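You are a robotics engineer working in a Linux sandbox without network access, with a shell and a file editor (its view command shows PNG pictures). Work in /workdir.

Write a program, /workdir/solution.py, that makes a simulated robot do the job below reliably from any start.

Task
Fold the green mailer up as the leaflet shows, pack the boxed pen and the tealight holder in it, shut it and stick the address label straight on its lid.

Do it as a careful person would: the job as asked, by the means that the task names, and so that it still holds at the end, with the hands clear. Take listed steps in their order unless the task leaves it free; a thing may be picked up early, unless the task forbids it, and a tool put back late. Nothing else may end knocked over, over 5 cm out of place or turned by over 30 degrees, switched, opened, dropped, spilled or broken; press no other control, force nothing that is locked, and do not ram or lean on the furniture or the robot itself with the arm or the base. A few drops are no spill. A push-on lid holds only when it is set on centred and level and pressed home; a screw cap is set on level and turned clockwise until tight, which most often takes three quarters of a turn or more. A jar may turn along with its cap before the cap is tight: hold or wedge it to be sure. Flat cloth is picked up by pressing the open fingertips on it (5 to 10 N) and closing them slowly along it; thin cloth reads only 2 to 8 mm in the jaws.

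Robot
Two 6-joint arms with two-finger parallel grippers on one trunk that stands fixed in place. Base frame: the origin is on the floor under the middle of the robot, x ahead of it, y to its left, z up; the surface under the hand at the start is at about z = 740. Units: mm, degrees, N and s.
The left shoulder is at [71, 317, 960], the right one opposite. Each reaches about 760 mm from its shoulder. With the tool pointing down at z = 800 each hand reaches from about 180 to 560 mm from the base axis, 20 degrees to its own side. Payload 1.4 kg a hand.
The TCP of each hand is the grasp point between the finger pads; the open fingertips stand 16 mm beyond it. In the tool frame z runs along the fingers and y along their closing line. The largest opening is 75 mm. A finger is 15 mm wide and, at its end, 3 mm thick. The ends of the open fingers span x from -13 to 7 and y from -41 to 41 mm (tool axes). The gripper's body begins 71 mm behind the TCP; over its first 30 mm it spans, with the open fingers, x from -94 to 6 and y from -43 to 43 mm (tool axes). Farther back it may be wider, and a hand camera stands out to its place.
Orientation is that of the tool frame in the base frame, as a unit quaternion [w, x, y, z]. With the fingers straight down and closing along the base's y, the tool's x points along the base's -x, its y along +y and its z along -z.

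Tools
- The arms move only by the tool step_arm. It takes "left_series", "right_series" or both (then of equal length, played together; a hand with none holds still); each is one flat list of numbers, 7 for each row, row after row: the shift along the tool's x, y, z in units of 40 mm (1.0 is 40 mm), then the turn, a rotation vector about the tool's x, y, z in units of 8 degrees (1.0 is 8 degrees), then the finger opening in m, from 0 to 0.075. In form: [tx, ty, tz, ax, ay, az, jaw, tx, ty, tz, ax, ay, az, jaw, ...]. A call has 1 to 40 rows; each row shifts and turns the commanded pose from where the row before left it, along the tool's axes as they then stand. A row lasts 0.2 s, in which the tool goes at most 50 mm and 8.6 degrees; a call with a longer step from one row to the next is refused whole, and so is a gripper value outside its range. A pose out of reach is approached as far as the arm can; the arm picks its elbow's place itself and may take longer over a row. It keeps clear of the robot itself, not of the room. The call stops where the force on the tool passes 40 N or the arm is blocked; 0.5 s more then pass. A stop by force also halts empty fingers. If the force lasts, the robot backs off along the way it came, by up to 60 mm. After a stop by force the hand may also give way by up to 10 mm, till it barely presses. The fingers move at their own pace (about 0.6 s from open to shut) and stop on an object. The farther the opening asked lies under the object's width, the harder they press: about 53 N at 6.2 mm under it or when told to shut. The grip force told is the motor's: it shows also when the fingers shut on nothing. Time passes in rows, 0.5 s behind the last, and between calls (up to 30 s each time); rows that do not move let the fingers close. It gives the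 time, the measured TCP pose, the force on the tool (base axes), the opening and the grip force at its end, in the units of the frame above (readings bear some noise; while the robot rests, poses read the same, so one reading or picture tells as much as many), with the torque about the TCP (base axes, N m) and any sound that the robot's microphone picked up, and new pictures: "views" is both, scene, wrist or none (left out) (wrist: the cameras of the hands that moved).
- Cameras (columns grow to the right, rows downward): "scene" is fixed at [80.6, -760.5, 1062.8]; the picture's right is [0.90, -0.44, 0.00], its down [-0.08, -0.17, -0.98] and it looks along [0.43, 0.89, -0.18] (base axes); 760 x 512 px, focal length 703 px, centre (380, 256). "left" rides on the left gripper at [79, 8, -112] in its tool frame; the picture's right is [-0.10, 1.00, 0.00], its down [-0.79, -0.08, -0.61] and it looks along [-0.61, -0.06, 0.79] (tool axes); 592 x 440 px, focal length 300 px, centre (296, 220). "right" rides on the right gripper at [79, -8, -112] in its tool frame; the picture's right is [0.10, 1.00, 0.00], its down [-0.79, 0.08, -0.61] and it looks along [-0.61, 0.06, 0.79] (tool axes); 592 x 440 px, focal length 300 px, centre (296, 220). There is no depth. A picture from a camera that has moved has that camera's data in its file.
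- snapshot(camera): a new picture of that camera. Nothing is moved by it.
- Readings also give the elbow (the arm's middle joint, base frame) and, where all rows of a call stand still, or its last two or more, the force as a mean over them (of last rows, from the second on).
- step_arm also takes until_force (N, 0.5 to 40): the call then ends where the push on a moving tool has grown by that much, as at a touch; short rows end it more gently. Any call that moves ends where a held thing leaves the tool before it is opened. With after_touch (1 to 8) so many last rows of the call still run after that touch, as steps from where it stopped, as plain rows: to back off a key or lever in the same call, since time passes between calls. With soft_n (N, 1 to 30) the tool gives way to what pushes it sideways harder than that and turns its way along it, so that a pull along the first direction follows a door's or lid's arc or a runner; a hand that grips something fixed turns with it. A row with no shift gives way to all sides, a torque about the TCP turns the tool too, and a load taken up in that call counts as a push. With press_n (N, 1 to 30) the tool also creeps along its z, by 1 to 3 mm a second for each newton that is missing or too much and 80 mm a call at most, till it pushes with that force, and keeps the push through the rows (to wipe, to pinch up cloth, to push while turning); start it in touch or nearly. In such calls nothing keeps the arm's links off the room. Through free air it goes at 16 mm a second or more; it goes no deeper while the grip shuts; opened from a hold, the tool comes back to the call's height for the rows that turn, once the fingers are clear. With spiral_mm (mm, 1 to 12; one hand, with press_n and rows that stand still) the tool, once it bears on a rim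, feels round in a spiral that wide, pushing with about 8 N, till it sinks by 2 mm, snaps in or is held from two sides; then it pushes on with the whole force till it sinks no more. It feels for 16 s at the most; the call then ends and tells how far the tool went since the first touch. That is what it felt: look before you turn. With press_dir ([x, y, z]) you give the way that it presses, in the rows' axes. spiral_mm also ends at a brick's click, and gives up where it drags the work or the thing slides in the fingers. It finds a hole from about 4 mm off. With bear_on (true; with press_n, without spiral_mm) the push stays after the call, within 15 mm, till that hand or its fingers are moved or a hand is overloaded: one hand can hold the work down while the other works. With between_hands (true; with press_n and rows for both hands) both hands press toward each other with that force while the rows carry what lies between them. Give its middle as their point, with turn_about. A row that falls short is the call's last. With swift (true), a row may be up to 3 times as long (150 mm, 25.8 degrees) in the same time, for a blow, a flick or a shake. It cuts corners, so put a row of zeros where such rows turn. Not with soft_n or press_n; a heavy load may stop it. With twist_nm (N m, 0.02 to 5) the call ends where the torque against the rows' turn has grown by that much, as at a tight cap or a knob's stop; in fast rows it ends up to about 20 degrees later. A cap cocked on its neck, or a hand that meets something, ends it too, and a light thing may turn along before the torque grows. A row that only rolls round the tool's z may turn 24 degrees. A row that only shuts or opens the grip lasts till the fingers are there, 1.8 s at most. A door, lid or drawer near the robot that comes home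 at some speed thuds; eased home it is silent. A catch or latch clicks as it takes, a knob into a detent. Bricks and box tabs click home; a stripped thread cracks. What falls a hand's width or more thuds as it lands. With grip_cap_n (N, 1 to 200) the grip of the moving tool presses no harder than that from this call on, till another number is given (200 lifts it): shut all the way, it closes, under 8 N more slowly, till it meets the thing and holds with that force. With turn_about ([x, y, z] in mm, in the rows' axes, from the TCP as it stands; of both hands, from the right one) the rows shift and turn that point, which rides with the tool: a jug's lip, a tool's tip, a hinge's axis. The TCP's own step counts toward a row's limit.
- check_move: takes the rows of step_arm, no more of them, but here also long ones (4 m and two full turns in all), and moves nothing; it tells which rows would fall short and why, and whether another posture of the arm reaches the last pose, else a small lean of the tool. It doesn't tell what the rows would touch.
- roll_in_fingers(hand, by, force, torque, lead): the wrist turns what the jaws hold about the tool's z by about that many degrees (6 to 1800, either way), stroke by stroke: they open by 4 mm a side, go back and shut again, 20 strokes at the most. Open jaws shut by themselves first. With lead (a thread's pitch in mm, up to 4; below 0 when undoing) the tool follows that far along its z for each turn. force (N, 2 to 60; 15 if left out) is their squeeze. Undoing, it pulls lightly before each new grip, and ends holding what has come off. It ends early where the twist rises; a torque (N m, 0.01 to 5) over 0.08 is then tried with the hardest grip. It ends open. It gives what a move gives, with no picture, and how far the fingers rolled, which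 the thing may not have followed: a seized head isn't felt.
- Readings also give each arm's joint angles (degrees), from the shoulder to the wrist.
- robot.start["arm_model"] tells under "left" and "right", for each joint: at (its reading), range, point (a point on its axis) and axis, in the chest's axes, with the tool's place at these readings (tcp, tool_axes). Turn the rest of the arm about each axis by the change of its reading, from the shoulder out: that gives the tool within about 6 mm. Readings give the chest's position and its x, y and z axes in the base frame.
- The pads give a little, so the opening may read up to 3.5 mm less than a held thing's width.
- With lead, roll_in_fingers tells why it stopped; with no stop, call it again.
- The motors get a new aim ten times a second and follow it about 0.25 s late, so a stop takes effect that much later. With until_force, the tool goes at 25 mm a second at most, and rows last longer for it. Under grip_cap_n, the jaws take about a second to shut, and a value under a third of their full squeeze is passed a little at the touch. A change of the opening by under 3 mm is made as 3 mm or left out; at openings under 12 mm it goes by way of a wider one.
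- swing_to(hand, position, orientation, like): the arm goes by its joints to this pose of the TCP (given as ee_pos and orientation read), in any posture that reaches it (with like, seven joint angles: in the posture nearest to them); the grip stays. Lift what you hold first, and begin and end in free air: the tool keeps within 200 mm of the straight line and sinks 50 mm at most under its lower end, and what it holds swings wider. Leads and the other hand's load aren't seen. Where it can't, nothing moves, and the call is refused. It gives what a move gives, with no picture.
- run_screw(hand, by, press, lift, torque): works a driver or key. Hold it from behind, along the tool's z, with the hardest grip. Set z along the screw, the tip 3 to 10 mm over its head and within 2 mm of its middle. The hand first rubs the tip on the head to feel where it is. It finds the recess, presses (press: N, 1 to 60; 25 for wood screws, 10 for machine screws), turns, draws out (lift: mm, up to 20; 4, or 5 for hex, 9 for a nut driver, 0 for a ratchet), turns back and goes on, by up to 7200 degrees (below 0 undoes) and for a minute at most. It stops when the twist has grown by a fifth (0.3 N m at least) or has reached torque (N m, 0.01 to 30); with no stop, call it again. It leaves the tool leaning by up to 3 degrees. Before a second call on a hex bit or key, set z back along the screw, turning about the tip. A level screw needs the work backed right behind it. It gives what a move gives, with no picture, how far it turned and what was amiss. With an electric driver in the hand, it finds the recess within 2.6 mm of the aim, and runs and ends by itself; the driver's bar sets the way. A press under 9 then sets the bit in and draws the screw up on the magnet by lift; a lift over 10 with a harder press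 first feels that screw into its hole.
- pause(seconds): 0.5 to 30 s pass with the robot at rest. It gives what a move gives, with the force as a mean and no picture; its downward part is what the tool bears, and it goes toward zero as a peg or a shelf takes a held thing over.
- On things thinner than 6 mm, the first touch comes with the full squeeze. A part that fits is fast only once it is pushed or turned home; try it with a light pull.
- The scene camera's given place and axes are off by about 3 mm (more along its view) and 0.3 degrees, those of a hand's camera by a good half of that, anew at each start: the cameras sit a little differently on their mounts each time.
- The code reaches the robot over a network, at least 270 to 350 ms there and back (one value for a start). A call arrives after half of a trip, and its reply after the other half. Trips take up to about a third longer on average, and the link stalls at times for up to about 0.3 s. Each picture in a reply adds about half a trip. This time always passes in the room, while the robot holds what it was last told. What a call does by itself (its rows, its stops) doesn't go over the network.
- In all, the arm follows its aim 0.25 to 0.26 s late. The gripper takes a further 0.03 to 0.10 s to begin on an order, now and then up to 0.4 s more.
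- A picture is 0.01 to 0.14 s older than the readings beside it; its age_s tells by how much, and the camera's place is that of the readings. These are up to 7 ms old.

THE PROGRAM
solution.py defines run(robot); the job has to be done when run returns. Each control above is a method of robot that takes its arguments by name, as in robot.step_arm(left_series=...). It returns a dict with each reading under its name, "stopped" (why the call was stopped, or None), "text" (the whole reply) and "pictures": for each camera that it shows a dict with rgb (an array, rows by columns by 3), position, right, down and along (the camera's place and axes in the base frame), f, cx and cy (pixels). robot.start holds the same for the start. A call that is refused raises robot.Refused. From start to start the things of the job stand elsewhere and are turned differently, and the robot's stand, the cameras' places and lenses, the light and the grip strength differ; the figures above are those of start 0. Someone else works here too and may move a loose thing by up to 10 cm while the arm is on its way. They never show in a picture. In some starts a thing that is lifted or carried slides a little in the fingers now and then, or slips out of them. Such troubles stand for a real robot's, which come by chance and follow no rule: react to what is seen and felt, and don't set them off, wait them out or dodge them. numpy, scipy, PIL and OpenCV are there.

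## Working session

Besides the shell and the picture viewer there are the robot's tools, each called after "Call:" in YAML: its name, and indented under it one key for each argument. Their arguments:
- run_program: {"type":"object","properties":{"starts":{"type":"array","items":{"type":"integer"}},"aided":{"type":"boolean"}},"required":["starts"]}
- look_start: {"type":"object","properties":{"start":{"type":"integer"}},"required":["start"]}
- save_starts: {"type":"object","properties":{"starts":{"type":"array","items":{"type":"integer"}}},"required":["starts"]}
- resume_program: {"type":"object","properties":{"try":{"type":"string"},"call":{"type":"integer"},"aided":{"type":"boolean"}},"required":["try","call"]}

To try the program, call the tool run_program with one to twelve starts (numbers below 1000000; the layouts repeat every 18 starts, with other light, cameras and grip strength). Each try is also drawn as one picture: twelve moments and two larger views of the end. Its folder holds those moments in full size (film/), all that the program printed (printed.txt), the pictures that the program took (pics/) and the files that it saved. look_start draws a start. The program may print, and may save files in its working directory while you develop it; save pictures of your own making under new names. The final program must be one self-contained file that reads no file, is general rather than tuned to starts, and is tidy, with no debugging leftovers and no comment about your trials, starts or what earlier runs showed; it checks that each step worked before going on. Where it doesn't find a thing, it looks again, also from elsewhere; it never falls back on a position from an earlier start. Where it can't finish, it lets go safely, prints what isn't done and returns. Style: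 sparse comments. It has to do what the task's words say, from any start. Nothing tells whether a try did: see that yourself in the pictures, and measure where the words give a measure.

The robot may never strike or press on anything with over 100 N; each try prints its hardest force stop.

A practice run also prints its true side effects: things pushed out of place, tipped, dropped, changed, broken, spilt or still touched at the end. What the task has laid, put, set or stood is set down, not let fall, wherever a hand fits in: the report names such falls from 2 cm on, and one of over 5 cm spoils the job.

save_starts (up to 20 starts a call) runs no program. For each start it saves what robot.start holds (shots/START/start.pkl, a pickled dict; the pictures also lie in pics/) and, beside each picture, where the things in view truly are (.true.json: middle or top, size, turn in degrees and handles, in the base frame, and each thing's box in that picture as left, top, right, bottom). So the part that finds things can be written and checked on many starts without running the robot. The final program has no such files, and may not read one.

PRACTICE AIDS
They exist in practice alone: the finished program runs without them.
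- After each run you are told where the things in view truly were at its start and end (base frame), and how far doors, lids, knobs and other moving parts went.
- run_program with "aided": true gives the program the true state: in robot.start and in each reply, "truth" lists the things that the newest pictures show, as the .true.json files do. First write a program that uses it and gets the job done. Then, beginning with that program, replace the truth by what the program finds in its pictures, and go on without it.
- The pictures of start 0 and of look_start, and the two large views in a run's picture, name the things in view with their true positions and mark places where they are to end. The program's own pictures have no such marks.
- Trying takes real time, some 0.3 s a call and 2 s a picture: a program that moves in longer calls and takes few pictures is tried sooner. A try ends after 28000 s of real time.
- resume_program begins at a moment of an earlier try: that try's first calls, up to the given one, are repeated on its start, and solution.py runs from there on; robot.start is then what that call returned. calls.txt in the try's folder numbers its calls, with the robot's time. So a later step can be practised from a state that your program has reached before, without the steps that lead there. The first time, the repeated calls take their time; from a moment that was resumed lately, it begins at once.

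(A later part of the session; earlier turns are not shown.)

```bash
cd /workdir && cat src/40_rig.py src/45_fold.py src/50_job.py
```

```text
# ---------------------------------------------------------------- moving the arms

LAG = vec(0.15, 0.34, 0.25, 0.22, 0.2, 0.2)
STIFFNESS = vec(80, 80, 80, 30, 25, 25)
PLINTH = vec(-90, -520, 780), vec(172, 520, 872)


def tip_at(point, R, tip=TIP):
    return pose(np.asarray(point, float) - R @ tip, R)


class Arm:
    def __init__(self, side, reply):
        self.side, self.jaw = side, 75.0
        self.reset(reply)

    def reset(self, reply):
        self.command = read_pose(reply, self.side)
        self.joints = solve_arm(self.side, self.command)[0]
        self.lean, self.trim, self.push, self.rests = np.zeros(6), np.zeros(6), np.zeros(3), 1

    def rested(self, reply):
        """Where the free hand comes to rest tells what pose the robot is really aiming at."""
        self.rests += 1
        expected = chain(self.side, self.joints + self.trim)[0]
        nearer = blend(expected, read_pose(reply, self.side), max(0.12, 1 / self.rests))
        self.command = nearer @ inv(expected) @ self.command

    def lead_in(self, steps):
        joints, jaw, push = steps[0]
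        return [(self.joints + s * (joints - self.joints), jaw, s * push) for s in (0.25, 0.5, 0.75)] + steps

    def row(self, joints, jaw, push):
        """Rows that take the joints there, allowing for their friction and for a push on something."""
        self.lean = np.clip(self.lean + (joints - self.joints) / 0.15, -1, 1)
        self.trim *= np.exp(-np.abs(joints - self.joints) / 10)
        self.joints, self.jaw, self.push = joints, jaw, push
        T, points, axes = chain(self.side, joints)
        torque = np.cross(axes, apply(T, TIP) - points) @ push / 1000
        goal = chain(self.side, joints + self.lean * LAG + self.trim + np.degrees(torque / STIFFNESS))[0]
        step, self.command = inv(self.command) @ goal, goal
        return list(step[:3, 3] / 40) + list(rotvec(step[:3, :3]) / 8) + [np.clip(jaw, 0, 75) / 1000]


class Rig:
    """The robot, moved by true poses."""

    def __init__(self, robot):
        self.robot, self.reply = robot, robot.start
        self.arms = {side: Arm(side, self.reply) for side in SIDE}
        self.track, self.holder = Tracker(), None
        self.blocks = [(pose((PLINTH[0] + PLINTH[1]) / 2), (PLINTH[1] - PLINTH[0]) / 2)]

    def read_joints(self, side):
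        return solve_arm(side, read_pose(self.reply, side))[0]

    def tool(self, side):
        return true_pose(side, self.read_joints(side), self.track.error(side))

    def aim(self, side):
        return true_pose(side, self.arms[side].joints, self.track.error(side))

    def gap(self, side):
        return self.reply[side + '_finger_gap']

    def parts(self, side):
        return arm_parts(side, self.read_joints(side), self.tool(side), self.gap(side))

    def views(self):
        views = [View(name, picture) for name, picture in self.reply.get('pictures', {}).items()]
        for view in views:
            if view.name != 'scene':
                view.joints = self.read_joints(view.name)
                self.track.mount.setdefault(view.name, inv(read_pose(self.reply, view.name)) @ view.given)
            view.T = self.track.camera(view)
            for side in SIDE:
                view.hide(self.parts(side)[:3] if side == view.name else self.parts(side))
        return views

    def play(self, steps, watch=False, **options):
        """Plays lists of (joints, jaw, push), one for each arm that moves; tells whether all of it ran."""
        count, views = max(len(s) for s in steps.values()), options.pop('views', None)
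        steps = {side: s + s[-1:] * (count - len(s)) for side, s in steps.items()}
        if self.holder and self.holder not in steps:
            arm = self.arms[self.holder]
            steps[self.holder] = [(arm.joints, arm.jaw, np.r_[-0.6 * push[:2], arm.push[2]])
                                  for _, _, push in steps[OTHER[self.holder]]]
        while count:
            series = {side + '_series': [float(n) for step in s[:40] for n in self.arms[side].row(*step)]
                      for side, s in steps.items()}
            if views and count <= 40:
                series['views'] = views
            self.reply = self.robot.step_arm(**series, **options)
            if self.reply['stopped'] or 'short' in self.reply['text']:
                for side in steps:
                    self.arms[side].reset(self.reply)
                slip = re.search(r'row (\d+).*held thing left', self.reply['text'])
                if watch or not slip:
                    return False
                steps = {side: self.arms[side].lead_in(s[int(slip[1]) - 1:]) for side, s in steps.items()}
            else:
                steps = {side: s[40:] for side, s in steps.items()}
            count = max(len(s) for s in steps.values())
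        return True

    def line(self, side, poses, jaw=None, push=None, speed=12.0, turn=5.0, tip=TIP):
        """Steps along straight lines through true poses, each with its jaw opening and its push."""
        arm, error, offset = self.arms[side], self.track.error(side), pose(tip)
        jaws = np.broadcast_to(arm.jaw if jaw is None else jaw, len(poses))
        pushes = np.broadcast_to(arm.push if push is None else push, (len(poses), 3))
        last, steps = (self.aim(side) @ offset, arm.jaw, arm.push), []
        for goal in zip([T @ offset for T in poses], jaws, pushes):
            distance, angle = apart(last[0], goal[0])
            count = int(np.ceil(max(distance / speed, angle / turn, abs(goal[1] - last[1]) / 15,
                                    np.linalg.norm(goal[2] - last[2]) / 5, 1)))
            for s in np.arange(1, count + 1) / count:
                joints, margin = joints_for(side, blend(last[0], goal[0], s) @ inv(offset), error)
                if margin < 0.5:
                    raise Failed(f'the {side} arm does not reach there')
                steps.append((joints, last[1] + s * (goal[1] - last[1]), last[2] + s * (goal[2] - last[2])))
            last = goal
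        return steps

    def move(self, side, poses, jaw=None, push=None, speed=12.0, turn=5.0, tip=TIP, **options):
        return self.play({side: self.line(side, poses, jaw, push, speed, turn, tip)}, **options)

    def settle(self, side, within=1.0):
        """Takes up what friction has left between the aim and the free hand."""
        arm = self.arms[side]
        for _ in range(3):
            if np.linalg.norm(apply(self.tool(side), TIP) - apply(self.aim(side), TIP)) < within:
                return
            arm.trim += np.clip(arm.joints - self.read_joints(side), -1.5, 1.5) * 0.8
            self.play({side: [(arm.joints, arm.jaw, arm.push)]})

    def room(self, side, joints, jaw, frames, others):
        """The least distance of an arm in this posture from everything known."""
        balls = np.vstack(arm_parts(side, joints, true_pose(side, joints, self.track.error(side)), jaw)[:-1])
        P, radius = balls[:, :3], balls[:, 3]
        least = min((P[:, 2] - radius).min() - DESK, card_distance(frames, balls).min(),
                    (cdist(P, others[:, :3]) - radius[:, None] - others[:, 3]).min() - 8)
        for T, half in self.blocks:
            beyond = np.maximum(np.abs(apply(inv(T), P)) - half, 0)
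            least = min(least, (np.linalg.norm(beyond, axis=1) - radius).min())
        return least

    def route(self, side, goal, jaw):
        """Postures that take an arm to the goal through free air."""
        error, frames, others = self.track.error(side), self.track.frames(), np.vstack(self.parts(OTHER[side]))
        first, (last, margin) = self.arms[side].joints, joints_for(side, goal, error)
        if margin < 0.5:
            raise Failed(f'the {side} arm does not reach there')
        ends = [self.room(side, q, w, frames, others) for q, w in ((first, self.arms[side].jaw), (last, jaw))]
        spots = [apply(chain(side, q)[0], TIP) for q in (first, last)]

        def spare(a, b):
            distance, angle = apart(chain(side, a)[0], chain(side, b)[0])
            least = 0.0
            for q in np.linspace(a, b, 3 + int(max(distance / 22, angle / 9)))[1:-1]:
                here = apply(chain(side, q)[0], TIP)
                need = min(15.0, *(room - 2 + 0.1 * np.linalg.norm(here - spot) for room, spot in zip(ends, spots)))
                least = min(least, self.room(side, q, jaw, frames, others) - need)
                if least < -25:
                    break
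            return least

        def retreats(T):
            away = arm_base(side) - T[:3, 3]
            poses = [shifted(T, UP * 60), T @ pose((0, 0, -70)), shifted(T, UP * 130), T @ pose((0, 0, -140)),
                     shifted(T, vec(0, SIDE[side] * 90, 90)), shifted(T, unit(away) * 90 + UP * 70)]
            return [q for q, margin in (joints_for(side, P, error) for P in poses) if margin > 1]

        nodes = [first, last, solve_arm(side, PARK[side])[0]] + retreats(self.aim(side)) + retreats(goal)
        weights, known = vec(6, 5, 4, 2, 2, 1), {}
        cost = np.array([[20 + np.linalg.norm((a - b) * weights) for b in nodes] for a in nodes])
        while True:
            before, path = dijkstra(cost, indices=0, return_predecessors=True)[1], [1]
            while path[0] != 0:
                path.insert(0, before[path[0]])
            fresh = [leg for leg in zip(path[:-1], path[1:]) if leg not in known]
            if not fresh:
                return [nodes[k] for k in path]
            for i, k in fresh:
                known[i, k] = known[k, i] = spare(nodes[i], nodes[k])
                cost[i, k] = cost[k, i] = cost[i, k] + (known[i, k] < 0) * (3000 - 500 * known[i, k])

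    def way(self, side, goal, jaw=None, pace=1.0):
        jaw = self.arms[side].jaw if jaw is None else jaw
        postures, steps = self.route(side, goal, jaw), []
        for a, b in zip(postures[:-1], postures[1:]):
            poses = [chain(side, q)[0] for q in np.linspace(a, b, 9)]
            distance, angle = 8 * np.max([apart(A, B) for A, B in zip(poses[:-1], poses[1:])], axis=0)
            count = int(np.ceil(max(distance / 40, angle / 7, 0.01) / pace))
            steps += [(q, jaw, np.zeros(3)) for q in np.linspace(a, b, count + 1)[1:]]
        return steps

    def travel(self, side, goal, jaw=None, pace=1.0, **options):
        steps = self.way(side, goal, jaw, pace)
        if not self.play({side: steps + steps[-1:]}, **options):
            raise Failed(f'the {side} arm was stopped on its way')
        self.arms[side].rested(self.reply)

    def park(self, *sides):
        for side in sides:
            self.travel(side, PARK[side])


PARK = {side: pose((300, 340 * SIDE[side], 950), rz(-20 * SIDE[side]) @ ry(-10) @ DOWN) for side in SIDE}


class Hand:
    """A hand led in the mailer's frame as the right one would be; the left one does the mirror image."""

    def __init__(self, rig, side, M=None):
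        self.rig, self.side, self.M = rig, side, rig.track.M if M is None else M
        self.flip, self.tip = vec(OUT[side], 1, 1), TIP

    def finger(self, x, y):
        self.tip = TIP + vec(x, y * OUT[self.side], 0)
        return self

    def put(self, point, R):
        return self.M @ tip_at(self.flip * point, self.flip[:, None] * R * vec(1, OUT[self.side], 1), self.tip)

    def at(self, point, camera, out=0.0, back=0.0):
        """The tip at a point; the camera sticks out toward an angle, and the tool leans outward and back."""
        return self.put(point, rot((-back, out, 0)) @ rz(camera) @ rx(180))

    def force(self, push):
        return None if push is None else (self.flip * np.asarray(push, float)) @ self.M[:3, :3].T

    def travel(self, T, jaw=None, **options):
        self.rig.travel(self.side, T, jaw, **options)

    def steps(self, poses, jaw=None, push=None, speed=12.0, turn=5.0):
        return self.rig.line(self.side, poses, jaw, self.force(push), speed, turn, self.tip)

    def move(self, poses, jaw=None, push=None, speed=12.0, turn=5.0, **options):
        if not self.rig.play({self.side: self.steps(poses, jaw, push, speed, turn)}, **options):
            raise Failed(f'the {self.side} arm was stopped')
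# ---------------------------------------------------------------- bending a crease

SPRING = 0.06
GIVE = 0.5


def set_after(angle):
    """Where a crease comes to rest after it was bent so far."""
    return max(0.0, 0.6 * (angle - 15))


def bend_for(rest):
    return 15 + rest / 0.6


class Crease:
    """Places round the crease of a panel, in a hand's frame."""

    def __init__(self, hand, name, **folds):
        track, panel = hand.rig.track, PANELS[INDEX[name]]
        angles = [folds.get(fold, track.angle(fold)) for fold in FOLDS]
        F = panel_frames(np.eye(4), angles)[INDEX[panel.parent]]
        self.origin = hand.flip * apply(F, (panel.corners[0] + panel.corners[-1]) / 2)
        self.flat, self.up = hand.flip * (F[:3, :3] @ -panel.normals[-1]), hand.flip * F[:3, 2]
        self.along = np.cross(self.flat, self.up)
        self.along *= np.sign(self.along[np.abs(self.along).argmax()])
        self.length, self.rest = np.linalg.norm(panel.corners[0] - panel.corners[-1]), max(0.0, track.angle(name))

    def radial(self, a):
        return cosd(a) * self.flat + sind(a) * self.up

    def normal(self, a):
        return self.radial(a + 90)

    def point(self, a, radius, along=0.0, behind=0.0):
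        return self.origin + radius * self.radial(a) + along * self.along - behind * self.normal(a)

    def force(self, a, radius):
        return SPRING * self.length * max(0.0, a - max(self.rest, set_after(a))) / radius


def sweep(hand, stroke, angles, chunk=2, extra=0.0, most=8.0, report=None):
    """Plays stroke(angle) = (pose, jaw, push, way) and adds to the push along the way till the tip keeps up."""
    rig = hand.rig
    for first in range(0, len(angles), chunk):
        poses, jaws, pushes, ways = zip(*[stroke(a) for a in angles[first:first + chunk]])
        hand.move(poses, jaws, [push + extra * way for push, way in zip(pushes, ways)], speed=8)
        lag = (apply(rig.aim(hand.side), hand.tip) - apply(rig.tool(hand.side), hand.tip)) @ hand.force(ways[-1])
        if report:
            report(angles[first:first + chunk][-1], pushes[-1] @ ways[-1] + extra, lag)
        extra = np.clip(extra + 0.25 * lag, -most, most)
    return extra


def ramp(x, table):
    """The row for x in a table whose first column rises."""
    table = np.array(table, float)
    return [np.interp(x, table[:, 0], column) for column in table.T[1:]]
# ---------------------------------------------------------------- finding the way round

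SURVEY = ((0, 0, 0), (-25, 20, -85), (-20, -25, 85), (10, 25, 50), (-40, 0, 0), (5, -30, -50), (-30, 0, 60), (-30, 0, -60))


def look(rig, *cameras):
    """Takes pictures and brings the mailer's place and folds up to date."""
    views = []
    for camera in cameras:
        rig.reply = {**rig.reply, **rig.robot.snapshot(camera=camera)}
        views += rig.views()
    return [view for view in views if rig.track.fit(view)]


def find_blank(rig):
    """Finds the flat blank, and learns from it where hands and cameras truly are."""
    track, views = rig.track, rig.views()
    track.x[PLACE] = 390, 0, -80
    track.search([view for view in views if view.name == 'scene'], 240, 100)
    for view in views:
        track.fit(view)
    rig.park('right', 'left')
    for side in SIDE:
        taken, others = 0, np.vstack(rig.parts(OTHER[side]))
        for pitch, roll, spin in SURVEY:
            spot = apply(track.M, (-30 * SIDE[side], 20, 0))
            way = spot - arm_base(side)
            R = rz(atan2d(way[1], way[0])) @ ry(pitch) @ rx(roll) @ rz(spin) @ DOWN
            T = tip_at(spot - 115 * R[:, 2], R)
            joints, margin = joints_for(side, T, track.error(side))
            if taken == 6 or margin < 4 or rig.room(side, joints, 75, track.frames(), others) < 30:
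                continue
            rig.travel(side, T, views='wrist')
            view = rig.views()[0]
            if not taken:
                track.mount[side], _ = camera_mount(view, track.mount[side], rig.gap(side))
            taken += track.fit(view)
        rig.park(side)
```

```bash
cd /workdir && cat exp/dev.py exp/e2.py
```

```text
import pickle,os,time,traceback
np.set_printoptions(precision=1,suppress=True,linewidth=220)
SHORT={'front wall':'front','back wall':'back','right outer wall':'right outer','left outer wall':'left outer','right wall top':'right top','left wall top':'left top','right inner wall':'right inner','left inner wall':'left inner','tuck flap':'tuck','left lid wing':'left wing','right lid wing':'right wing'}
ABBR=lambda n:n if ' ' not in n else ''.join(w[0] for w in n.split()).capitalize()
class Spy:
    def __init__(s,robot): s._r=robot;s.start=robot.start;s.n=0;s.ang={};s.things={};s.note(robot.start);s.log=[]
    def note(s,r):
        s.last=r
        for t in r.get('truth',[]):
            s.things[t['name']]=t
            if t['name'].startswith('green mailer ') and 'now' in t: s.ang[SHORT.get(t['name'][13:],t['name'][13:])]=t['now']
    def __getattr__(s,name):
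        f=getattr(s._r,name)
        if name=='Refused': return f
        def call(**k):
            r=f(**k);s.n+=1;s.note(r)
            extra=[l for l in r['text'].split('\n') if not any(w in l for w in ('_ee_pos','_orientation','_wrist_','_finger_gap','_grasp_force','_joint angles','_elbow','mean force','chest','joints allow','picture')) and not l.startswith('t:') and l.strip()]
            if r.get('stopped'): print('   !',s.n,r['stopped'][:60],*([] if 'held thing' in r['stopped'] else ['FL',r['left_wrist_force'],'FR',r['right_wrist_force']]),*[l for l in extra if 'stopped' not in l])
            elif extra and extra!=['taken']: print('   !',s.n,*extra)
            return r
        return call
def key(r): return '/workdir/tmp/state/%s_%s_%s.pkl'%(r['t'],r['left_ee_pos'],r['right_ee_pos'])
def nearest(r):
    import glob
    F=glob.glob('/workdir/tmp/state/*.pkl');me=np.r_[r['t']*5,r['left_ee_pos'],r['right_ee_pos']]
    def d(f):
        a,b,c=os.path.basename(f)[:-4].split('_');return np.linalg.norm(np.r_[float(a)*5,eval(b),eval(c)]-me)
    f=min(F,key=d);print('resume',os.path.basename(f)[:8],'off %.1f'%d(f));return f
def say(rig,tag,side=None,tip=TIP):
    s=rig.robot;m=s.things.get('green mailer');Mi=inv(rig.track.M);o=[]
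    for h in ([side] if side else []):
        o+=['err',ints(apply(Mi@rig.tool(h),tip)-apply(Mi@rig.aim(h),tip)),'F',ints(Mi[:3,:3]@rig.reply[h+'_wrist_force']),'gap %.0f'%rig.gap(h)]
    if m: o+=['dM',ints(true_place(rig)-rig.track.place),*(['tilt',m['tilt']] if m['tilt'] else [])]
    print(s.n,tag,*o,changed(s))
def changed(s):
    old=s.__dict__.setdefault('shown',{});o=' '.join('%s=%d'%(ABBR(k),v) for k,v in s.ang.items() if abs(v-old.get(k,0))>=1.5)
    old.update({k:v for k,v in s.ang.items() if abs(v-old.get(k,0))>=1.5});return o
def ints(v): return ','.join('%d'%round(x) for x in v)
def true_place(rig):
    m=rig.robot.things['green mailer'];return vec(*m['centre'][:2],m['yaw'])+getattr(rig,'gauge',0)
def cheat(rig):
    rig.track.x[PLACE]=true_place(rig)
    for k,v in rig.robot.ang.items(): rig.track.expect(k,v,2)
def est(rig):
    print('    est-true',rig.track.place-true_place(rig),' '.join('%s=%.0f/%d(%.0f)'%(ABBR(k),rig.track.angle(k),v,rig.track.doubt(k)) for k,v in rig.robot.ang.items() if abs(rig.track.angle(k)-v)>=2.5))
_fit=Tracker.fit
def fit_logged(self,view,*a,**k):
    rec=dict(x=self.x.copy(),P=self.P.copy(),mount=dict(self.mount),n=SPY.n,name=view.name,ang=dict(SPY.ang),m=SPY.things.get('green mailer'),reply={k:v for k,v in SPY.last.items() if k!='truth'},gauge=getattr(RIG,'gauge',0))
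    ok=_fit(self,view,*a,**k)
    pickle.dump(rec,open('fits.pkl','ab'))
    if not ok or view.surprise>40 or view.share<.55: print('   fit',SPY.n,view.name,ok,'share %.2f of %d surprise %.0f'%(view.share,len(view.good),view.surprise))
    return ok
Tracker.fit=fit_logged
def stages(robot,steps,stop=None):
    global SPY,RIG
    spy=SPY=Spy(robot);rig=RIG=Rig(spy);done=[]
    if robot.start['t']>0:
        d=pickle.load(open(nearest(robot.start),'rb'));done=d['done'];rig.__dict__.update(d['rig']);spy.n=d['n'];spy.ang={**d['ang'],**spy.ang};spy.things={**d['things'],**spy.things}
        rig.track=Tracker();rig.track.__dict__.update(d['track'])
        for h in SIDE: a=Arm(h,robot.start);a.__dict__.update(d['arms'][h]);rig.arms[h]=a
    def save(name):
        done.append(name)
        pickle.dump(dict(done=done,rig={k:v for k,v in rig.__dict__.items() if k not in('robot','reply','track','arms')},track=rig.track.__dict__,arms={h:a.__dict__ for h,a in rig.arms.items()},n=spy.n,ang=spy.ang,things=spy.things),open(key(rig.reply),'wb'))
        print('== %s done: call %d t %.0f'%(name,spy.n,rig.reply['t']))
    try:
        for name,f in steps:
            if name in done: continue
            f(rig)
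            if name=='find' and 'green mailer' in spy.things: rig.gauge=rig.track.place-true_place(rig);rig.gauge[2]=0;print('gauge',rig.gauge)
            save(name)
            if name==stop: break
    except Exception as e: print('ERROR',repr(e),*['%s:%d'%(x.name,x.lineno) for x in traceback.extract_tb(e.__traceback__)][1:])
def snap(rig,*c):
    for x in c: rig.reply={**rig.reply,**rig.robot.snapshot(camera=x)}

def tell(h,tag): say(h.rig,tag,h.side,h.tip)
def clear(rig,side,tag=''):
    """least distances of the arm as it stands from each panel (true angles)"""
    ang=[rig.robot.ang.get(n,0) for n in FOLDS];F=panel_frames(mailer_frame(true_place(rig)),ang)
    o=[]
    for name,p in zip(('f+','f-','body','wrist','boom','cam'),rig.parts(side)):
        d=card_distance(F,p).min(1);o+=['%s:%s=%.0f'%(name,ABBR(PANELS[k].name),d[k]) for k in np.argsort(d)[:3] if d[k]<4]
    print('     near',tag,*o)
def press(h,point,stance,force):
    h.travel(h.at((*point,35),*stance),jaw=0)
    h.move([h.at((*point,8),*stance),h.at((*point,4),*stance),h.at((*point,4),*stance)],push=[(0,0,0),(0,0,0),(0,0,-force)],speed=7);h.rig.holder=h.side
def rise(rig,side,by=35):
    rig.holder=None
    T=rig.aim(side);rig.move(side,[T,shifted(T,UP*by)],push=(0,0,0))
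def refit(rig,shift=2,turn=1):
    rig.track.loosen(shift,turn)
    for x in rig.views(): rig.track.fit(x)
    est(rig)
def both(rig,make,**options):
    if not rig.play({side:make(side) for side in SIDE},**options): raise Failed('stopped')
def pry(rig,side,v,hold,back=-4,lean=9,co=.3,N=7,top=50,jaw=50,cam=-104):
    name=side+(' back ear' if v>0 else ' front ear')
    press(Hand(rig,OTHER[side]),(55,v),hold,14)
    mk=lambda:Hand(rig,side).finger(5,-jaw/2);w=mk();S=(cam,lean,back)
    w.travel(w.at((165,v,30),*S),jaw=jaw,views='both');refit(rig)
    for attempt in range(4):
        w=mk();A=np.arange(0,top+1,5)
        w.move([w.at((158,v,6),*S),w.at((158,v,0),*S),w.at((158,v,0),*S),w.at((148,v,0),*S),w.at((148,v,0),*S)],push=[(0,0,0),(0,0,-3),(0,0,-4),(-N+2,0,-3.5),(-N-1,0,-2.5)],speed=5);tell(w,'pushed')
        w.move([w.at((EAR_U+53*cosd(a),v,1+53*sind(a)),cam,lean-co*a,back) for a in A],push=[(-N*cosd(a),0,-N*sind(a)) for a in A]);tell(w,'top')
        w.move([w.at((EAR_U+r*cosd(top),v,1+r*sind(top)),cam,lean-co*top,back) for r in (54,62)]+[w.at((165,v,30),*S)],push=(0,0,0),views='both')
        rig.track.expect(name,8,8);refit(rig);tell(w,'off')
        if rig.robot.ang.get(name,9)>6: break
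def natural(side,point,lean,spin):
    way=point-arm_base(side)
    return tip_at(point,rz(atan2d(way[1],way[0]))@ry(-lean)@rz(spin*SIDE[side])@DOWN)
def drag(rig,goal,spots=((130,0),(130,0))):
    for attempt in range(3):
        start=rig.track.place.copy();miss=np.subtract(goal,start)
        if np.hypot(*miss[:2])<10 and abs(miss[2])<3: break
        def at(side,s,z):
            u,v=spots[side=='right'];return natural(side,apply(mailer_frame(start+s*miss),(OUT[side]*u,v,z)),20,-40)
        for side in SIDE: rig.travel(side,at(side,0,35),jaw=0)
        def path(side):
            way=unit(at(side,1,0)[:3,3]-at(side,0,0)[:3,3])
            return rig.line(side,[at(side,0,8),at(side,0,4),at(side,0,4)]+[at(side,s,4) for s in np.linspace(0,1,7)[1:]]+[at(side,1,4),at(side,1,4),at(side,1,40)],push=[(0,0,0),(0,0,0),(0,0,-6)]+[way*2.5-UP*6]*7+[(0,0,0)]*2,speed=10)
        steps={side:path(side) for side in SIDE};n=max(map(len,steps.values()))
        steps={side:[s[int(round(k))] for k in np.linspace(0,len(s)-1,n)] for side,s in steps.items()}
        rig.play(steps,views='both')
        rig.track.x[PLACE]=goal;refit(rig,10,4);print('dragged to',rig.track.place)
def square(rig): drag(rig,(345,-10,-90))
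def lift(rig):
    pry(rig,'left',86,(-90,20,-15),back=-4)
def folded(panel,**folds):
    return panel_frames(np.eye(4),[folds.get(n.replace(' ','_'),0) for n in FOLDS])[INDEX[panel]]
def grip(pu,pv,beta,opt):
    z=-vec(cosd(beta),np.sign(pv)*sind(beta),0);x=opt*vec(-sind(beta),np.sign(pv)*cosd(beta),0)
    return tip_at((pu,pv,CARD/2),np.c_[x,np.cross(z,x),z])
def put(w,T): return w.put(apply(T,TIP),T[:3,:3])
def step(w,poses,tag,jaw=None,push=None,**k):
    w.move(poses,jaw,push,**k);tell(w,tag)
def leave(rig,side):
    rise(rig,side,25);rig.park(side)
def scoop(rig,side,wall,G,jaw=30):
    ear='right_%s_ear'%wall;F=lambda e:folded(ear.replace('_',' '),**{ear:e});R=(F(40)@G)[:3,:3];pu,pv,_=apply(G,TIP)
    w=Hand(rig,side).finger(0,-jaw/2);at=lambda u,z:w.put((u,pv,z),R);on=lambda e,u:w.put(apply(F(e),(u,pv,0)),R)
    w.travel(at(170,22),jaw=jaw);w.move([at(158,7)],speed=8);rig.settle(side)
    step(w,[at(143,6.5)],'under',speed=5)
    step(w,[on(22,142),on(32,139),on(40,135),on(41,pu)],'lifted',push=[(0,0,1),(-1,0,1),(-2,0,1),(-2,0,0)],speed=6)
    w=Hand(rig,side)
    step(w,[put(w,F(40)@G)]*3,'shut',jaw=0,push=(0,0,0),speed=6)
def turn(rig,side,wall,G,T,goal,A):
    ear='right_%s_ear'%wall;start=rig.track.place.copy()
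    for a in A:
        e,F,s=ramp(a,T);w=Hand(rig,side,mailer_frame(start+s*(goal-start)))
        step(w,[put(w,folded(ear.replace('_',' '),**{wall:a,ear:e})@G)],'a=%d e=%d'%(a,e),push=(0,0,-F),speed=10)
    rig.track.x[PLACE]=start+s*(goal-start)
def release(rig,side):
    T=rig.aim(side);rig.move(side,[T,T,T@pose((0,0,-45))],jaw=[15,30,30],push=(0,0,0),views='both');say(rig,'off')
GB=grip(128,105,27,-1)
TB=[(0,40,3,0),(30,35,4,.2),(60,28,5,.5),(80,10,6,.7),(92,-3,7,.8),(105,-25,9,.9),(125,-38,13,1),(150,-44,17,1)]
def take_back(rig):
    scoop(rig,'left','back',GB);leave(rig,'right')
def back(rig):
    turn(rig,'left','back',GB,TB,vec(385,-40,-65),(30,60,80,92,105,125,140,150))
    turn(rig,'left','back',GB,[(79,0,0,1),(92,-3,1,1),(105,-20,2,1),(125,-34,5,1)],vec(385,-40,-65),(125,105,92,79))
    turn(rig,'left','back',GB,[(79,0,0,1),(80,0,0,1)],vec(425,-20,-72),(79,))
    release(rig,'left');cheat(rig)
GF=grip(128,-105,38,1)
TF=[(0,40,3,0),(30,26,4,.2),(60,20,5,.5),(80,8,6,.7),(92,-3,7,.8),(105,-10,9,.9),(130,-12,13,1)]
def take_front(rig):
    cheat(rig);pry(rig,'right',-86,(-90,25,-5),back=-4);scoop(rig,'right','front',GF);leave(rig,'left')
def front(rig):
    turn(rig,'right','front',GF,TF,vec(405,-10,-85),(60,92,130));cheat(rig)
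def flatten(rig):
    cheat(rig);w=Hand(rig,'left');a0=rig.track.angle('front')
    at=lambda a,gap=3:w.at(apply(folded('front',front=a),(30,-HALF_V-57,1.3-gap)),-90,20,-15)
    w.travel(at(a0,35),jaw=0);step(w,[at(a0,8),at(a0),at(a0+3)],'on',push=[(0,0,0),(0,1,-4),(0,3,-13)],speed=8)
    T=rig.aim('right');rig.move('right',[T,T,T@pose((0,0,-70))],jaw=[15,35,35],push=(0,0,0));tell(w,'let go')
    for a,F in ((145,(0,3,-16)),(160,(0,2,-19)),(170,(0,1,-22)),(176,(0,0,-25))): step(w,[at(a)],'a=%d'%a,push=F,speed=8)
    snap(rig,'scene')
    step(w,[at(160),at(140),at(120),at(104),shifted(at(95,20),UP*40)],'off',push=[(0,1,-12),(0,2,-8),(0,2,-3),(0,0,0),(0,0,0)]);cheat(rig)
def take(rig,side,panel,G,away=55,jaw=30,**folds):
    w=Hand(rig,side);T=put(w,folded(panel,**folds)@G)
    w.travel(T@pose((0,0,-away)),jaw=jaw);step(w,[T],'in',speed=10);step(w,[T,T],'shut',jaw=0)
GH=grip(86,100,41,1)
def held(rig,side,a,lift=0,tilt=0,place=None):
    return put(Hand(rig,side,None if place is None else mailer_frame(place)),pose((0,0,lift),ry(tilt))@folded('back',back=a)@GH)
def hold(rig,side):
    cheat(rig);rig.rest=rig.track.angle('back');take(rig,side,'back',GH,jaw=45,back=max(rig.rest,83))
    step(Hand(rig,side),[held(rig,side,85)],'upright',push=(0,0,-10));rig.holder=side;cheat(rig)
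def hem_ear(rig,side,r=42):
    w=Hand(rig,side);e0=rig.track.angle(side+' front ear');a=rig.track.angle('front')
    def at(e,gap=3,a=90):
        F=folded('right front ear',front=a,right_front_ear=e);p=apply(F,(EAR_U+r,-HALF_V-30,1.3-gap-1.3))
        jaw=np.clip(p[1]+HALF_V+3+(8 if e<120 else 0),8 if e<170 else 0,75)
        return w.finger(0,-jaw/2-1.5).at(p,-180,35,0),jaw,F[:3,2]*3.7*min(max(e-e0,0),.4*e+9)/r*vec(1,e<110,1)*.7
    w.travel(shifted(at(e0,16,a)[0],UP*50+w.force((25,0,0))),jaw=8);step(w,[at(e0,16,a)[0]],'behind',speed=12)
    for E in ((e0,15,30,45),(60,75,90),(105,120),(135,150),(165,172,172)):
        P,J,F=zip(*[at(e) for e in E]);step(w,P,'e=%d'%E[-1],jaw=J,push=F)
    snap(rig,'scene')
    P,J,F=zip(*[at(e) for e in (160,140,120,100)]);step(w,list(P)+[shifted(at(90,10)[0],UP*50+w.force((35,0,0)))],'off',jaw=list(J)+[J[-1]],push=(0,0,0),speed=16);cheat(rig)
def push_ear(rig,side,wall,top=125,r=42):
    s=1 if wall=='back' else -1;w=Hand(rig,side);e0=rig.track.angle('%s %s ear'%(side,wall));a=rig.track.angle(wall);ear='right_%s_ear'%wall
    def at(e,r=r,gap=5):
        F=folded(ear.replace('_',' '),**{wall:a,ear:e});out,back=ramp(e,[(0,38,0),(90,40,-10 if s>0 else -5),(125,40,-12 if s>0 else -5)])
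        return w.at(apply(F,(EAR_U+r,s*(HALF_V+35),-gap)),-170,out,back),F[:3,2]*3.7*min(max(e-e0,0),.4*e+9+max(-e0,0)*.4)/r
    w.travel(shifted(at(e0,r,16)[0],UP*45+w.force((25,0,0))),jaw=0);step(w,[at(e0,r,16)[0]],'behind',speed=12)
    for E in ((e0,15,30,45,60,75,90),(105,top)): step(w,[at(e)[0] for e in E],'e=%d'%E[-1],push=[at(e)[1] for e in E])
    E=(100,75,55);step(w,[at(e)[0] for e in E]+[shifted(at(50,r,12)[0],UP*45+w.force((35,0,0)))],'off',push=(0,0,0),speed=16);cheat(rig)
def ears(rig,side):
    push_ear(rig,side,"back",135);push_ear(rig,side,"front",130)
ROLL=[(0,0,0,50,8,0,0),(1,15,8,48,12,-.3,1),(2,30,15,45,20,-1,1),(3,45,18,42,30,-1.5,.5),(4,60,22,38,40,-2,0),(5,75,32,33,52,-2.3,-.7),(6,86,52,28,60,-3.3,-2.5),(7,90,78,22,0,-4,-4),(8,90,100,18,0,-4,-5.5),
      (9,90,120,13,0,-3,-5.5),(10,90,140,8,0,-2,-4.5),(11,90,160,3,0,-1,-3),(12,90,180,0,0,0,0)]
def roll_pose(w,k,r=48,dz=0,du=0):
    phi,psi,lean,jaw,fu,fz=ramp(k,ROLL);d=lambda a:vec(cosd(a),0,sind(a))
    p=vec(HALF_U+du,-15,1.3+dz)+69.1*d(phi)+6.6*d(phi+psi/2)+r*d(phi+psi)-2.8*d(phi+psi+90)
    if k>=7: jaw=(99.6-1.5-p[0])/cosd(lean)
    return w.finger(0,jaw/2+1.5).at(p,-90,lean,-18),jaw if k<12 else 0,vec(fu,0,fz)
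def held2(rig,side,lift=0,tilt=0):
    M=rig.track.M;return M@pose((0,0,lift),ry(tilt*OUT[side]))@inv(M)@rig.gripped
def under(rig,side,first=True):
    o=OTHER[side];h=Hand(rig,o);w=Hand(rig,side);rest=rig.rest
    w.travel(roll_pose(w,0,dz=25,du=50)[0],jaw=8)
    H=(lambda *a:held(rig,o,rest,*a)) if first else (lambda *a:held2(rig,o,*a))
    rig.holder=None;step(h,[H(),H(15,6)],'lifted',push=(0,0,0))
    step(w,[roll_pose(w,0,dz=18,du=45)[0],roll_pose(w,0,dz=18)[0]],'under',speed=10)
    step(h,[H(),held(rig,o,82) if first else H()],'down',push=[(0,0,0),(0,0,-12)]);rig.holder=o;cheat(rig)
def roll(rig,side,first=True):
    o=OTHER[side];w=Hand(rig,side)
    for K in ((1,2),(3,4),(5,6),(7,8),(9,10)):
        P,J,F=zip(*[roll_pose(w,k) for k in K]);step(w,P,'k=%d'%K[-1],jaw=J,push=F)
        if K[-1]==6 and first: rig.holder=None;step(Hand(rig,o),[held(rig,o,90)],'upright');rig.holder=o
def latch(rig,side):
    w=Hand(rig,side);rig.holder=None
    def rep(): pass #print('    ',[rig.robot.ang[side+n] for n in(' outer',' top',' inner')],rig.reply[side+'_grasp_force'],'z %.0f'%(apply(rig.tool(side),w.tip)[2]-DESK),'lean',rotvec(rig.tool(side)[:3,:3]@rig.aim(side)[:3,:3].T))
    def at(gap,lean,deep=52): return w.at(vec(99.6,-10,70)+deep*vec(sind(lean),0,-cosd(lean))-gap/2*vec(cosd(lean),0,sind(lean)),-90,-lean,-18)
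    step(w,[at(34,3,46),at(24,7),at(15,7),at(15,7),at(15,7)],'closing',jaw=[34,24,15,12,12],push=[(0,0,0),(0,0,2),(0,0,3),(0,0,3),(0,0,3)],speed=5);rep()
    for lean,F in ((7,18),(7,29),(5,29),(3,29),(1,29)):
        if 'click' in rig.reply['text']: break
        step(w,[at(12,lean)]*2,'lean %d'%lean,push=(0,0,-F));rep()
    P=at(9,0);step(w,[P,P,P],'ease',jaw=[12,0,0],push=(0,0,-8));rig.gripped=rig.tool(side)
def swap(rig):
    T=rig.aim('right');rig.move('right',[T,T,T@pose((0,0,-60))],jaw=[15,35,35],push=(0,0,0));rig.holder='left';cheat(rig)
def let_go(rig):
    rig.holder=None
    for side in SIDE:
        T=rig.tool(side);rig.move(side,[T,T,T@pose((0,0,-85))],jaw=[15,30,30],push=(0,0,0));rig.park(side)
    cheat(rig)
def thing(rig,name):
    t=rig.robot.things[name];return mailer_frame(vec(*t['centre'][:2],t['yaw'])+rig.gauge)
def where(rig,name):
    t=rig.robot.things[name];P=apply(inv(mailer_frame(true_place(rig)-rig.gauge)),t['centre']);print('   ',name,P,wrap(t['yaw']-rig.robot.things['green mailer']['yaw']),t.get('tilt'))
def fetch(rig,M,camera,out,back,jaw):
    w=Hand(rig,'left',M);at=lambda z:w.at((0,0,z),camera,out,back)
    w.travel(at(75),jaw=jaw);w.move([at(34)]);rig.settle('left');step(w,[at(14)],'down',speed=6)
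    step(w,[at(14)]*6,'shut',jaw=0,grip_cap_n=20);step(w,[at(125)],'up',speed=20)
def pen(rig):
    fetch(rig,thing(rig,'boxed pen'),0,20,0,68);cheat(rig)
    w=Hand(rig,'left');at=lambda v,z:w.at((0,v,z),0,20,0)
    w.travel(at(6,105),pace=.6);w.move([at(6,30)]);rig.settle('left');step(w,[at(6,8),at(6,7)],'set',push=[(0,0,0),(0,0,-3)],speed=5)
    step(w,[at(6,8),at(6,8),at(6,32),at(-25,32),at(-25,11)],'open',jaw=[47,47,47,0,0],push=(0,0,0),grip_cap_n=200);where(rig,'boxed pen')
    step(w,[at(12,11),at(12,11),at(5,11),at(0,110)],'pushed',speed=8,views='both');where(rig,'boxed pen');cheat(rig)
def tealight(rig):
    M=thing(rig,'tealight holder');M[:3,:3]=rz(-60)
    fetch(rig,M,-90,0,-22,75);cheat(rig)
    w=Hand(rig,'left');at=lambda z:w.at((0,-18,z),-90,0,-22)
    w.travel(at(105),pace=.6);w.move([at(35)]);rig.settle('left');step(w,[at(8),at(7)],'set',push=[(0,0,0),(0,0,-3)],speed=5)
    step(w,[at(8),at(8),at(110)],'open',jaw=68,push=(0,0,0),grip_cap_n=200,views='both');where(rig,'tealight holder');where(rig,'boxed pen');cheat(rig)
def take_wall(rig,side):
    w=Hand(rig,side);at=lambda z:w.at((95,-20,z),-90,0,-25)
    w.travel(at(100),jaw=35);step(w,[at(38)],'wall');step(w,[at(38)]*3,'shut',jaw=0,push=[(0,0,0),(0,0,0),(0,0,-10)]);rig.holder=side
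GT=grip(56,277,45,-1)
def crease_tuck(rig):
    take_wall(rig,'left');cheat(rig);b=rig.track.angle('back');take(rig,'right','tuck',GT,jaw=40,back=b,lid=rig.track.angle('lid'));w=Hand(rig,'right');rig.holder=None
    F=lambda t:folded('tuck',back=b,lid=min(4,t/5),tuck=t)
    step(w,[put(w,F(t)@GT) for t in (25,50,70)],'t=70',push=[(0,t/25,0) for t in (25,50,70)])
    R=(F(70)@GT)[:3,:3];at=lambda t,jaw,up=0:w.finger(0,-jaw/2*np.sign(R[2,1])*-1).put(apply(F(t),(56,279,-up)),R)
    def go(T,J,N,tag,up=0):
        P=[at(t,j,up) for t,j in zip(T,J)];step(w,P,tag,jaw=J,push=[F(t)[:3,2]*n+F(t)[:3,1]*-n*k for t,(n,k) in zip(T,N)])
    go((78,90),(14,26),((9,.4),(12,.3)),'t=90');go((102,115),(36,44),((13,.15),(15,0)),'t=115');snap(rig,'scene')
    go((95,70),(44,44),((7,.2),(0,0)),'t=70');go((55,),(44,),((0,0),),'off',6)
    T=rig.aim('right');rig.move('right',[T@pose((0,0,-60))],push=(0,0,0),views='scene');say(rig,'off')
    T=rig.tool('left');rig.move('left',[T,T,T@pose((0,0,-60))],jaw=[15,30,30],push=(0,0,0));cheat(rig)
def wings(rig):
    cheat(rig);b=rig.track.angle('back');H={s:Hand(rig,s) for s in SIDE}
    def at(side,w,L,gap=0):
        F=folded('right wing',back=b,lid=L,right_wing=w);N=min(1,w/15)*(2+w/22)
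        return H[side].at(apply(F,(WING_U+42,200,-gap-4*cosd(min(w,90))-2)),0,58,0),F[:3,2]*N+vec(0,0,-1-L/18)
    for s in SIDE: H[s].travel(shifted(at(s,0,0,16)[0],H[s].force((45,0,30))),jaw=0)
    both(rig,lambda s:H[s].steps([at(s,0,0,16)[0]]))
    for W in (((0,0),(15,3),(30,6)),((45,8),(60,8),(75,8)),((88,8),(97,10)),((97,20),(97,30)),((97,40),(95,50))):
        both(rig,lambda s:H[s].steps([at(s,*x)[0] for x in W],push=[at(s,*x)[1] for x in W]));say(rig,'w,L=%d,%d'%W[-1],'right')
        if W[-1][1] in (10,50): snap(rig,'scene')
    both(rig,lambda s:H[s].steps([at(s,90,50,8)[0],shifted(at(s,90,50,40)[0],UP*40)],push=(0,0,0)));say(rig,'off')
    rig.park('left');cheat(rig)
def tuck(rig):
    cheat(rig);w=Hand(rig,'right');b=rig.track.angle('back');L0=rig.track.angle('lid');t0=rig.track.angle('tuck')
    def at(L,t,up=0):
        A=apply(folded('tuck',back=b,lid=L,tuck=t),(0,242.5+37,0));B=apply(folded('lid',back=b,lid=L),(0,242.5-35,0));y=unit(A-B);R=np.c_[vec(1,0,0),y,np.cross(vec(1,0,0),y)]@ry(-25)
        return w.put((A+B)/2-(up+2)*R[:,2],R),np.linalg.norm(A-B)
    w.travel(at(L0,t0,38)[0],jaw=at(L0,t0)[1]);w.move([at(L0,t0,22)[0]]);rig.settle('right');step(w,[at(L0,t0,0)[0]]*2,'on',push=[(0,0,0),(0,0,-4)],speed=6)
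    for W in (((52,75),(52,90)),((52,103),(52,113)),((60,113),(68,110))):
        step(w,[at(*x)[0] for x in W],'L,t=%d,%d'%W[-1],jaw=[at(*x)[1] for x in W],push=(0,0,-4));snap(rig,'scene')
    P=at(68,110)[0];step(w,[P,P,at(68,110,50)[0]],'off',jaw=[55,62,62],push=[(0,0,-4),(0,0,0),(0,0,0)],views='scene');cheat(rig)
def shut(rig):
    cheat(rig);w=Hand(rig,'right');b=rig.track.angle('back');L0=rig.track.angle('lid')
    at=lambda L,up=0:w.at(apply(folded('lid',back=b,lid=L),(0,225,-up)),-60,0,-10)
    w.travel(at(L0,30),jaw=0);step(w,[at(L0,3),at(80),at(86)],'down',push=[(0,0,0),(0,0,-8),(0,0,-12)],speed=6)
    step(w,[at(92)]*2,'home',push=(0,0,-20));step(w,[at(90),at(90,50)],'off',push=(0,0,0));rig.park('right');snap(rig,'scene');say(rig,'end');print(rig.robot.ang)
STEPS=[('find',find_blank),('lift',lift),('take_back',take_back),('back',back),('take_front',take_front),('front',front),('flatten',flatten),
       ('hold',lambda r:hold(r,'right')),('ears',lambda r:ears(r,'left')),('under',lambda r:under(r,'left')),('roll',lambda r:roll(r,'left')),('latch',lambda r:latch(r,'left')),('swap',swap),
       ('ears2',lambda r:ears(r,'right')),('under2',lambda r:under(r,'right',False)),('roll2',lambda r:roll(r,'right',False)),('latch2',lambda r:latch(r,'right')),
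       ('let_go',let_go),('pen',pen),('tealight',tealight),('crease_tuck',crease_tuck),('wings',wings),('tuck',tuck),('shut',shut)]
DRY_ANGLES=eval(os.environ.get('A','{}'))
def run(robot): stages(robot,STEPS)
```

```bash
cd /workdir && ls runs/054_start3 runs/054_start3/* | head -70; cat runs/054_start3/printed.txt
```

```text
runs/054_start3/calls.txt
runs/054_start3/film.png
runs/054_start3/printed.txt
runs/054_start3/solution.py

runs/054_start3:
calls.txt
film
film.png
pics
printed.txt
solution.py

runs/054_start3/film:
00_299s.png
01_315s.png
02_335s.png
03_359s.png
04_378s.png
05_394s.png
06_416s.png
07_417s.png
08_422s.png
09_445s.png
10_449s.png
11_455s.png

runs/054_start3/pics:
192_left.json
192_left.png
192_scene.json
192_scene.png
208_left.json
208_left.png
208_scene.json
208_scene.png
219_scene.json
219_scene.png
222_scene.json
222_scene.png
231_scene.json
231_scene.png
234_scene.json
234_scene.png
resume 321.4_[2 off 0.2
137 down err 1,3,3 F -4,6,-3 gap 68 dM 0,0,0 Rfe=89 front=88 Ro=89 Li=99 Lt=79 Rt=81 Lo=89 Ri=98 Lbe=89 Lfe=89 Rbe=89 back=88
138 shut err 0,2,2 F -1,0,1 gap 39 dM 0,0,0 
139 up err -5,3,11 F 3,-6,-4 gap 39 dM 0,0,0 
   ! 142 the left forearm leant on something, up to 6 N
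   ! 143 the left forearm leant on something, up to 9 N
   ! 144 the left forearm leant on something, up to 11 N
   ! 145 the left forearm leant on something, up to 15 N
145 set err -5,-5,1 F 2,3,6 gap 39 dM 1,2,-1 
146 open err -1,5,11 F 4,6,-1 gap 38 dM -3,3,0 
    boxed pen [  6.  -19.7  21. ] 2.0 2
147 pushed err 3,6,19 F -3,-5,-2 gap 38 dM -3,3,0 
    boxed pen [  9.7   6.5 129. ] 2.0 3
== pen done: call 147 t 359
   ! 148 heard: thud
153 down err 0,3,4 F -1,1,3 gap 75 dM 0,0,0 
154 shut err 0,3,3 F 0,-1,2 gap 55 dM 0,0,0 
155 up err -2,3,10 F 1,-2,-3 gap 55 dM 0,0,0 
161 set err 4,4,21 F -5,-4,10 gap 55 dM 0,0,0 
162 open err 4,3,12 F 0,1,-2 gap 68 dM 0,0,0 
    tealight holder [  3.4 -26.9  25. ] 0.0 30
    boxed pen [10.6  7.6 12. ] 2.0 0
== tealight done: call 162 t 394
164 wall err 5,7,13 F 0,1,1 gap 35 dM 0,0,0 
165 shut err 3,5,10 F 1,0,13 gap 9 dM 0,-3,1 
167 in err 0,-1,0 F -3,12,3 gap 40 dM 0,0,-1 
168 shut err 0,-1,-2 F 0,-1,0 gap 2 dM 0,0,-1 
169 t=70 err 4,4,-1 F -1,0,3 gap 2 dM 0,0,0 lid=5 tuck=68
170 t=90 err 5,1,4 F -1,-1,8 gap 27 dM 0,0,0 lid=7 tuck=71
171 t=115 err 6,6,12 F -2,-1,10 gap 45 dM 0,0,0 lid=3 tuck=92
173 t=70 err 1,2,6 F 0,1,-5 gap 44 dM 0,0,0 lid=6 tuck=59
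174 off err 0,1,3 F 0,-1,-3 gap 44 dM 0,0,-1 lid=3 tuck=53
175 off dM 0,0,-1 tuck=48
== crease_tuck done: call 176 t 425
180 w,L=30,6 err -4,-10,-8 F 2,8,-1 gap 0 dM -27,1,-1 Lw=3 Rw=2
181 w,L=75,8 err -11,-10,-2 F 2,8,0 gap 0 dM -61,-4,-2 
182 w,L=97,10 err -13,-2,3 F 2,4,0 gap 0 dM -63,-4,-2 back=90
184 w,L=97,30 err -13,1,13 F 1,3,5 gap 0 dM -71,-6,-1 Lw=7 lid=10 Rw=5
185 w,L=95,50 err -18,-7,33 F 5,-3,17 gap 0 dM -75,-5,2 tilt 1 Lw=2 lid=24 Rw=10
187 off dM -69,-15,-8 Lw=1 lid=9 Rw=1
== wings done: call 188 t 455
ERROR Failed('the right arm does not reach there') tuck:1233 travel:826 travel:791 way:782 route:745
```

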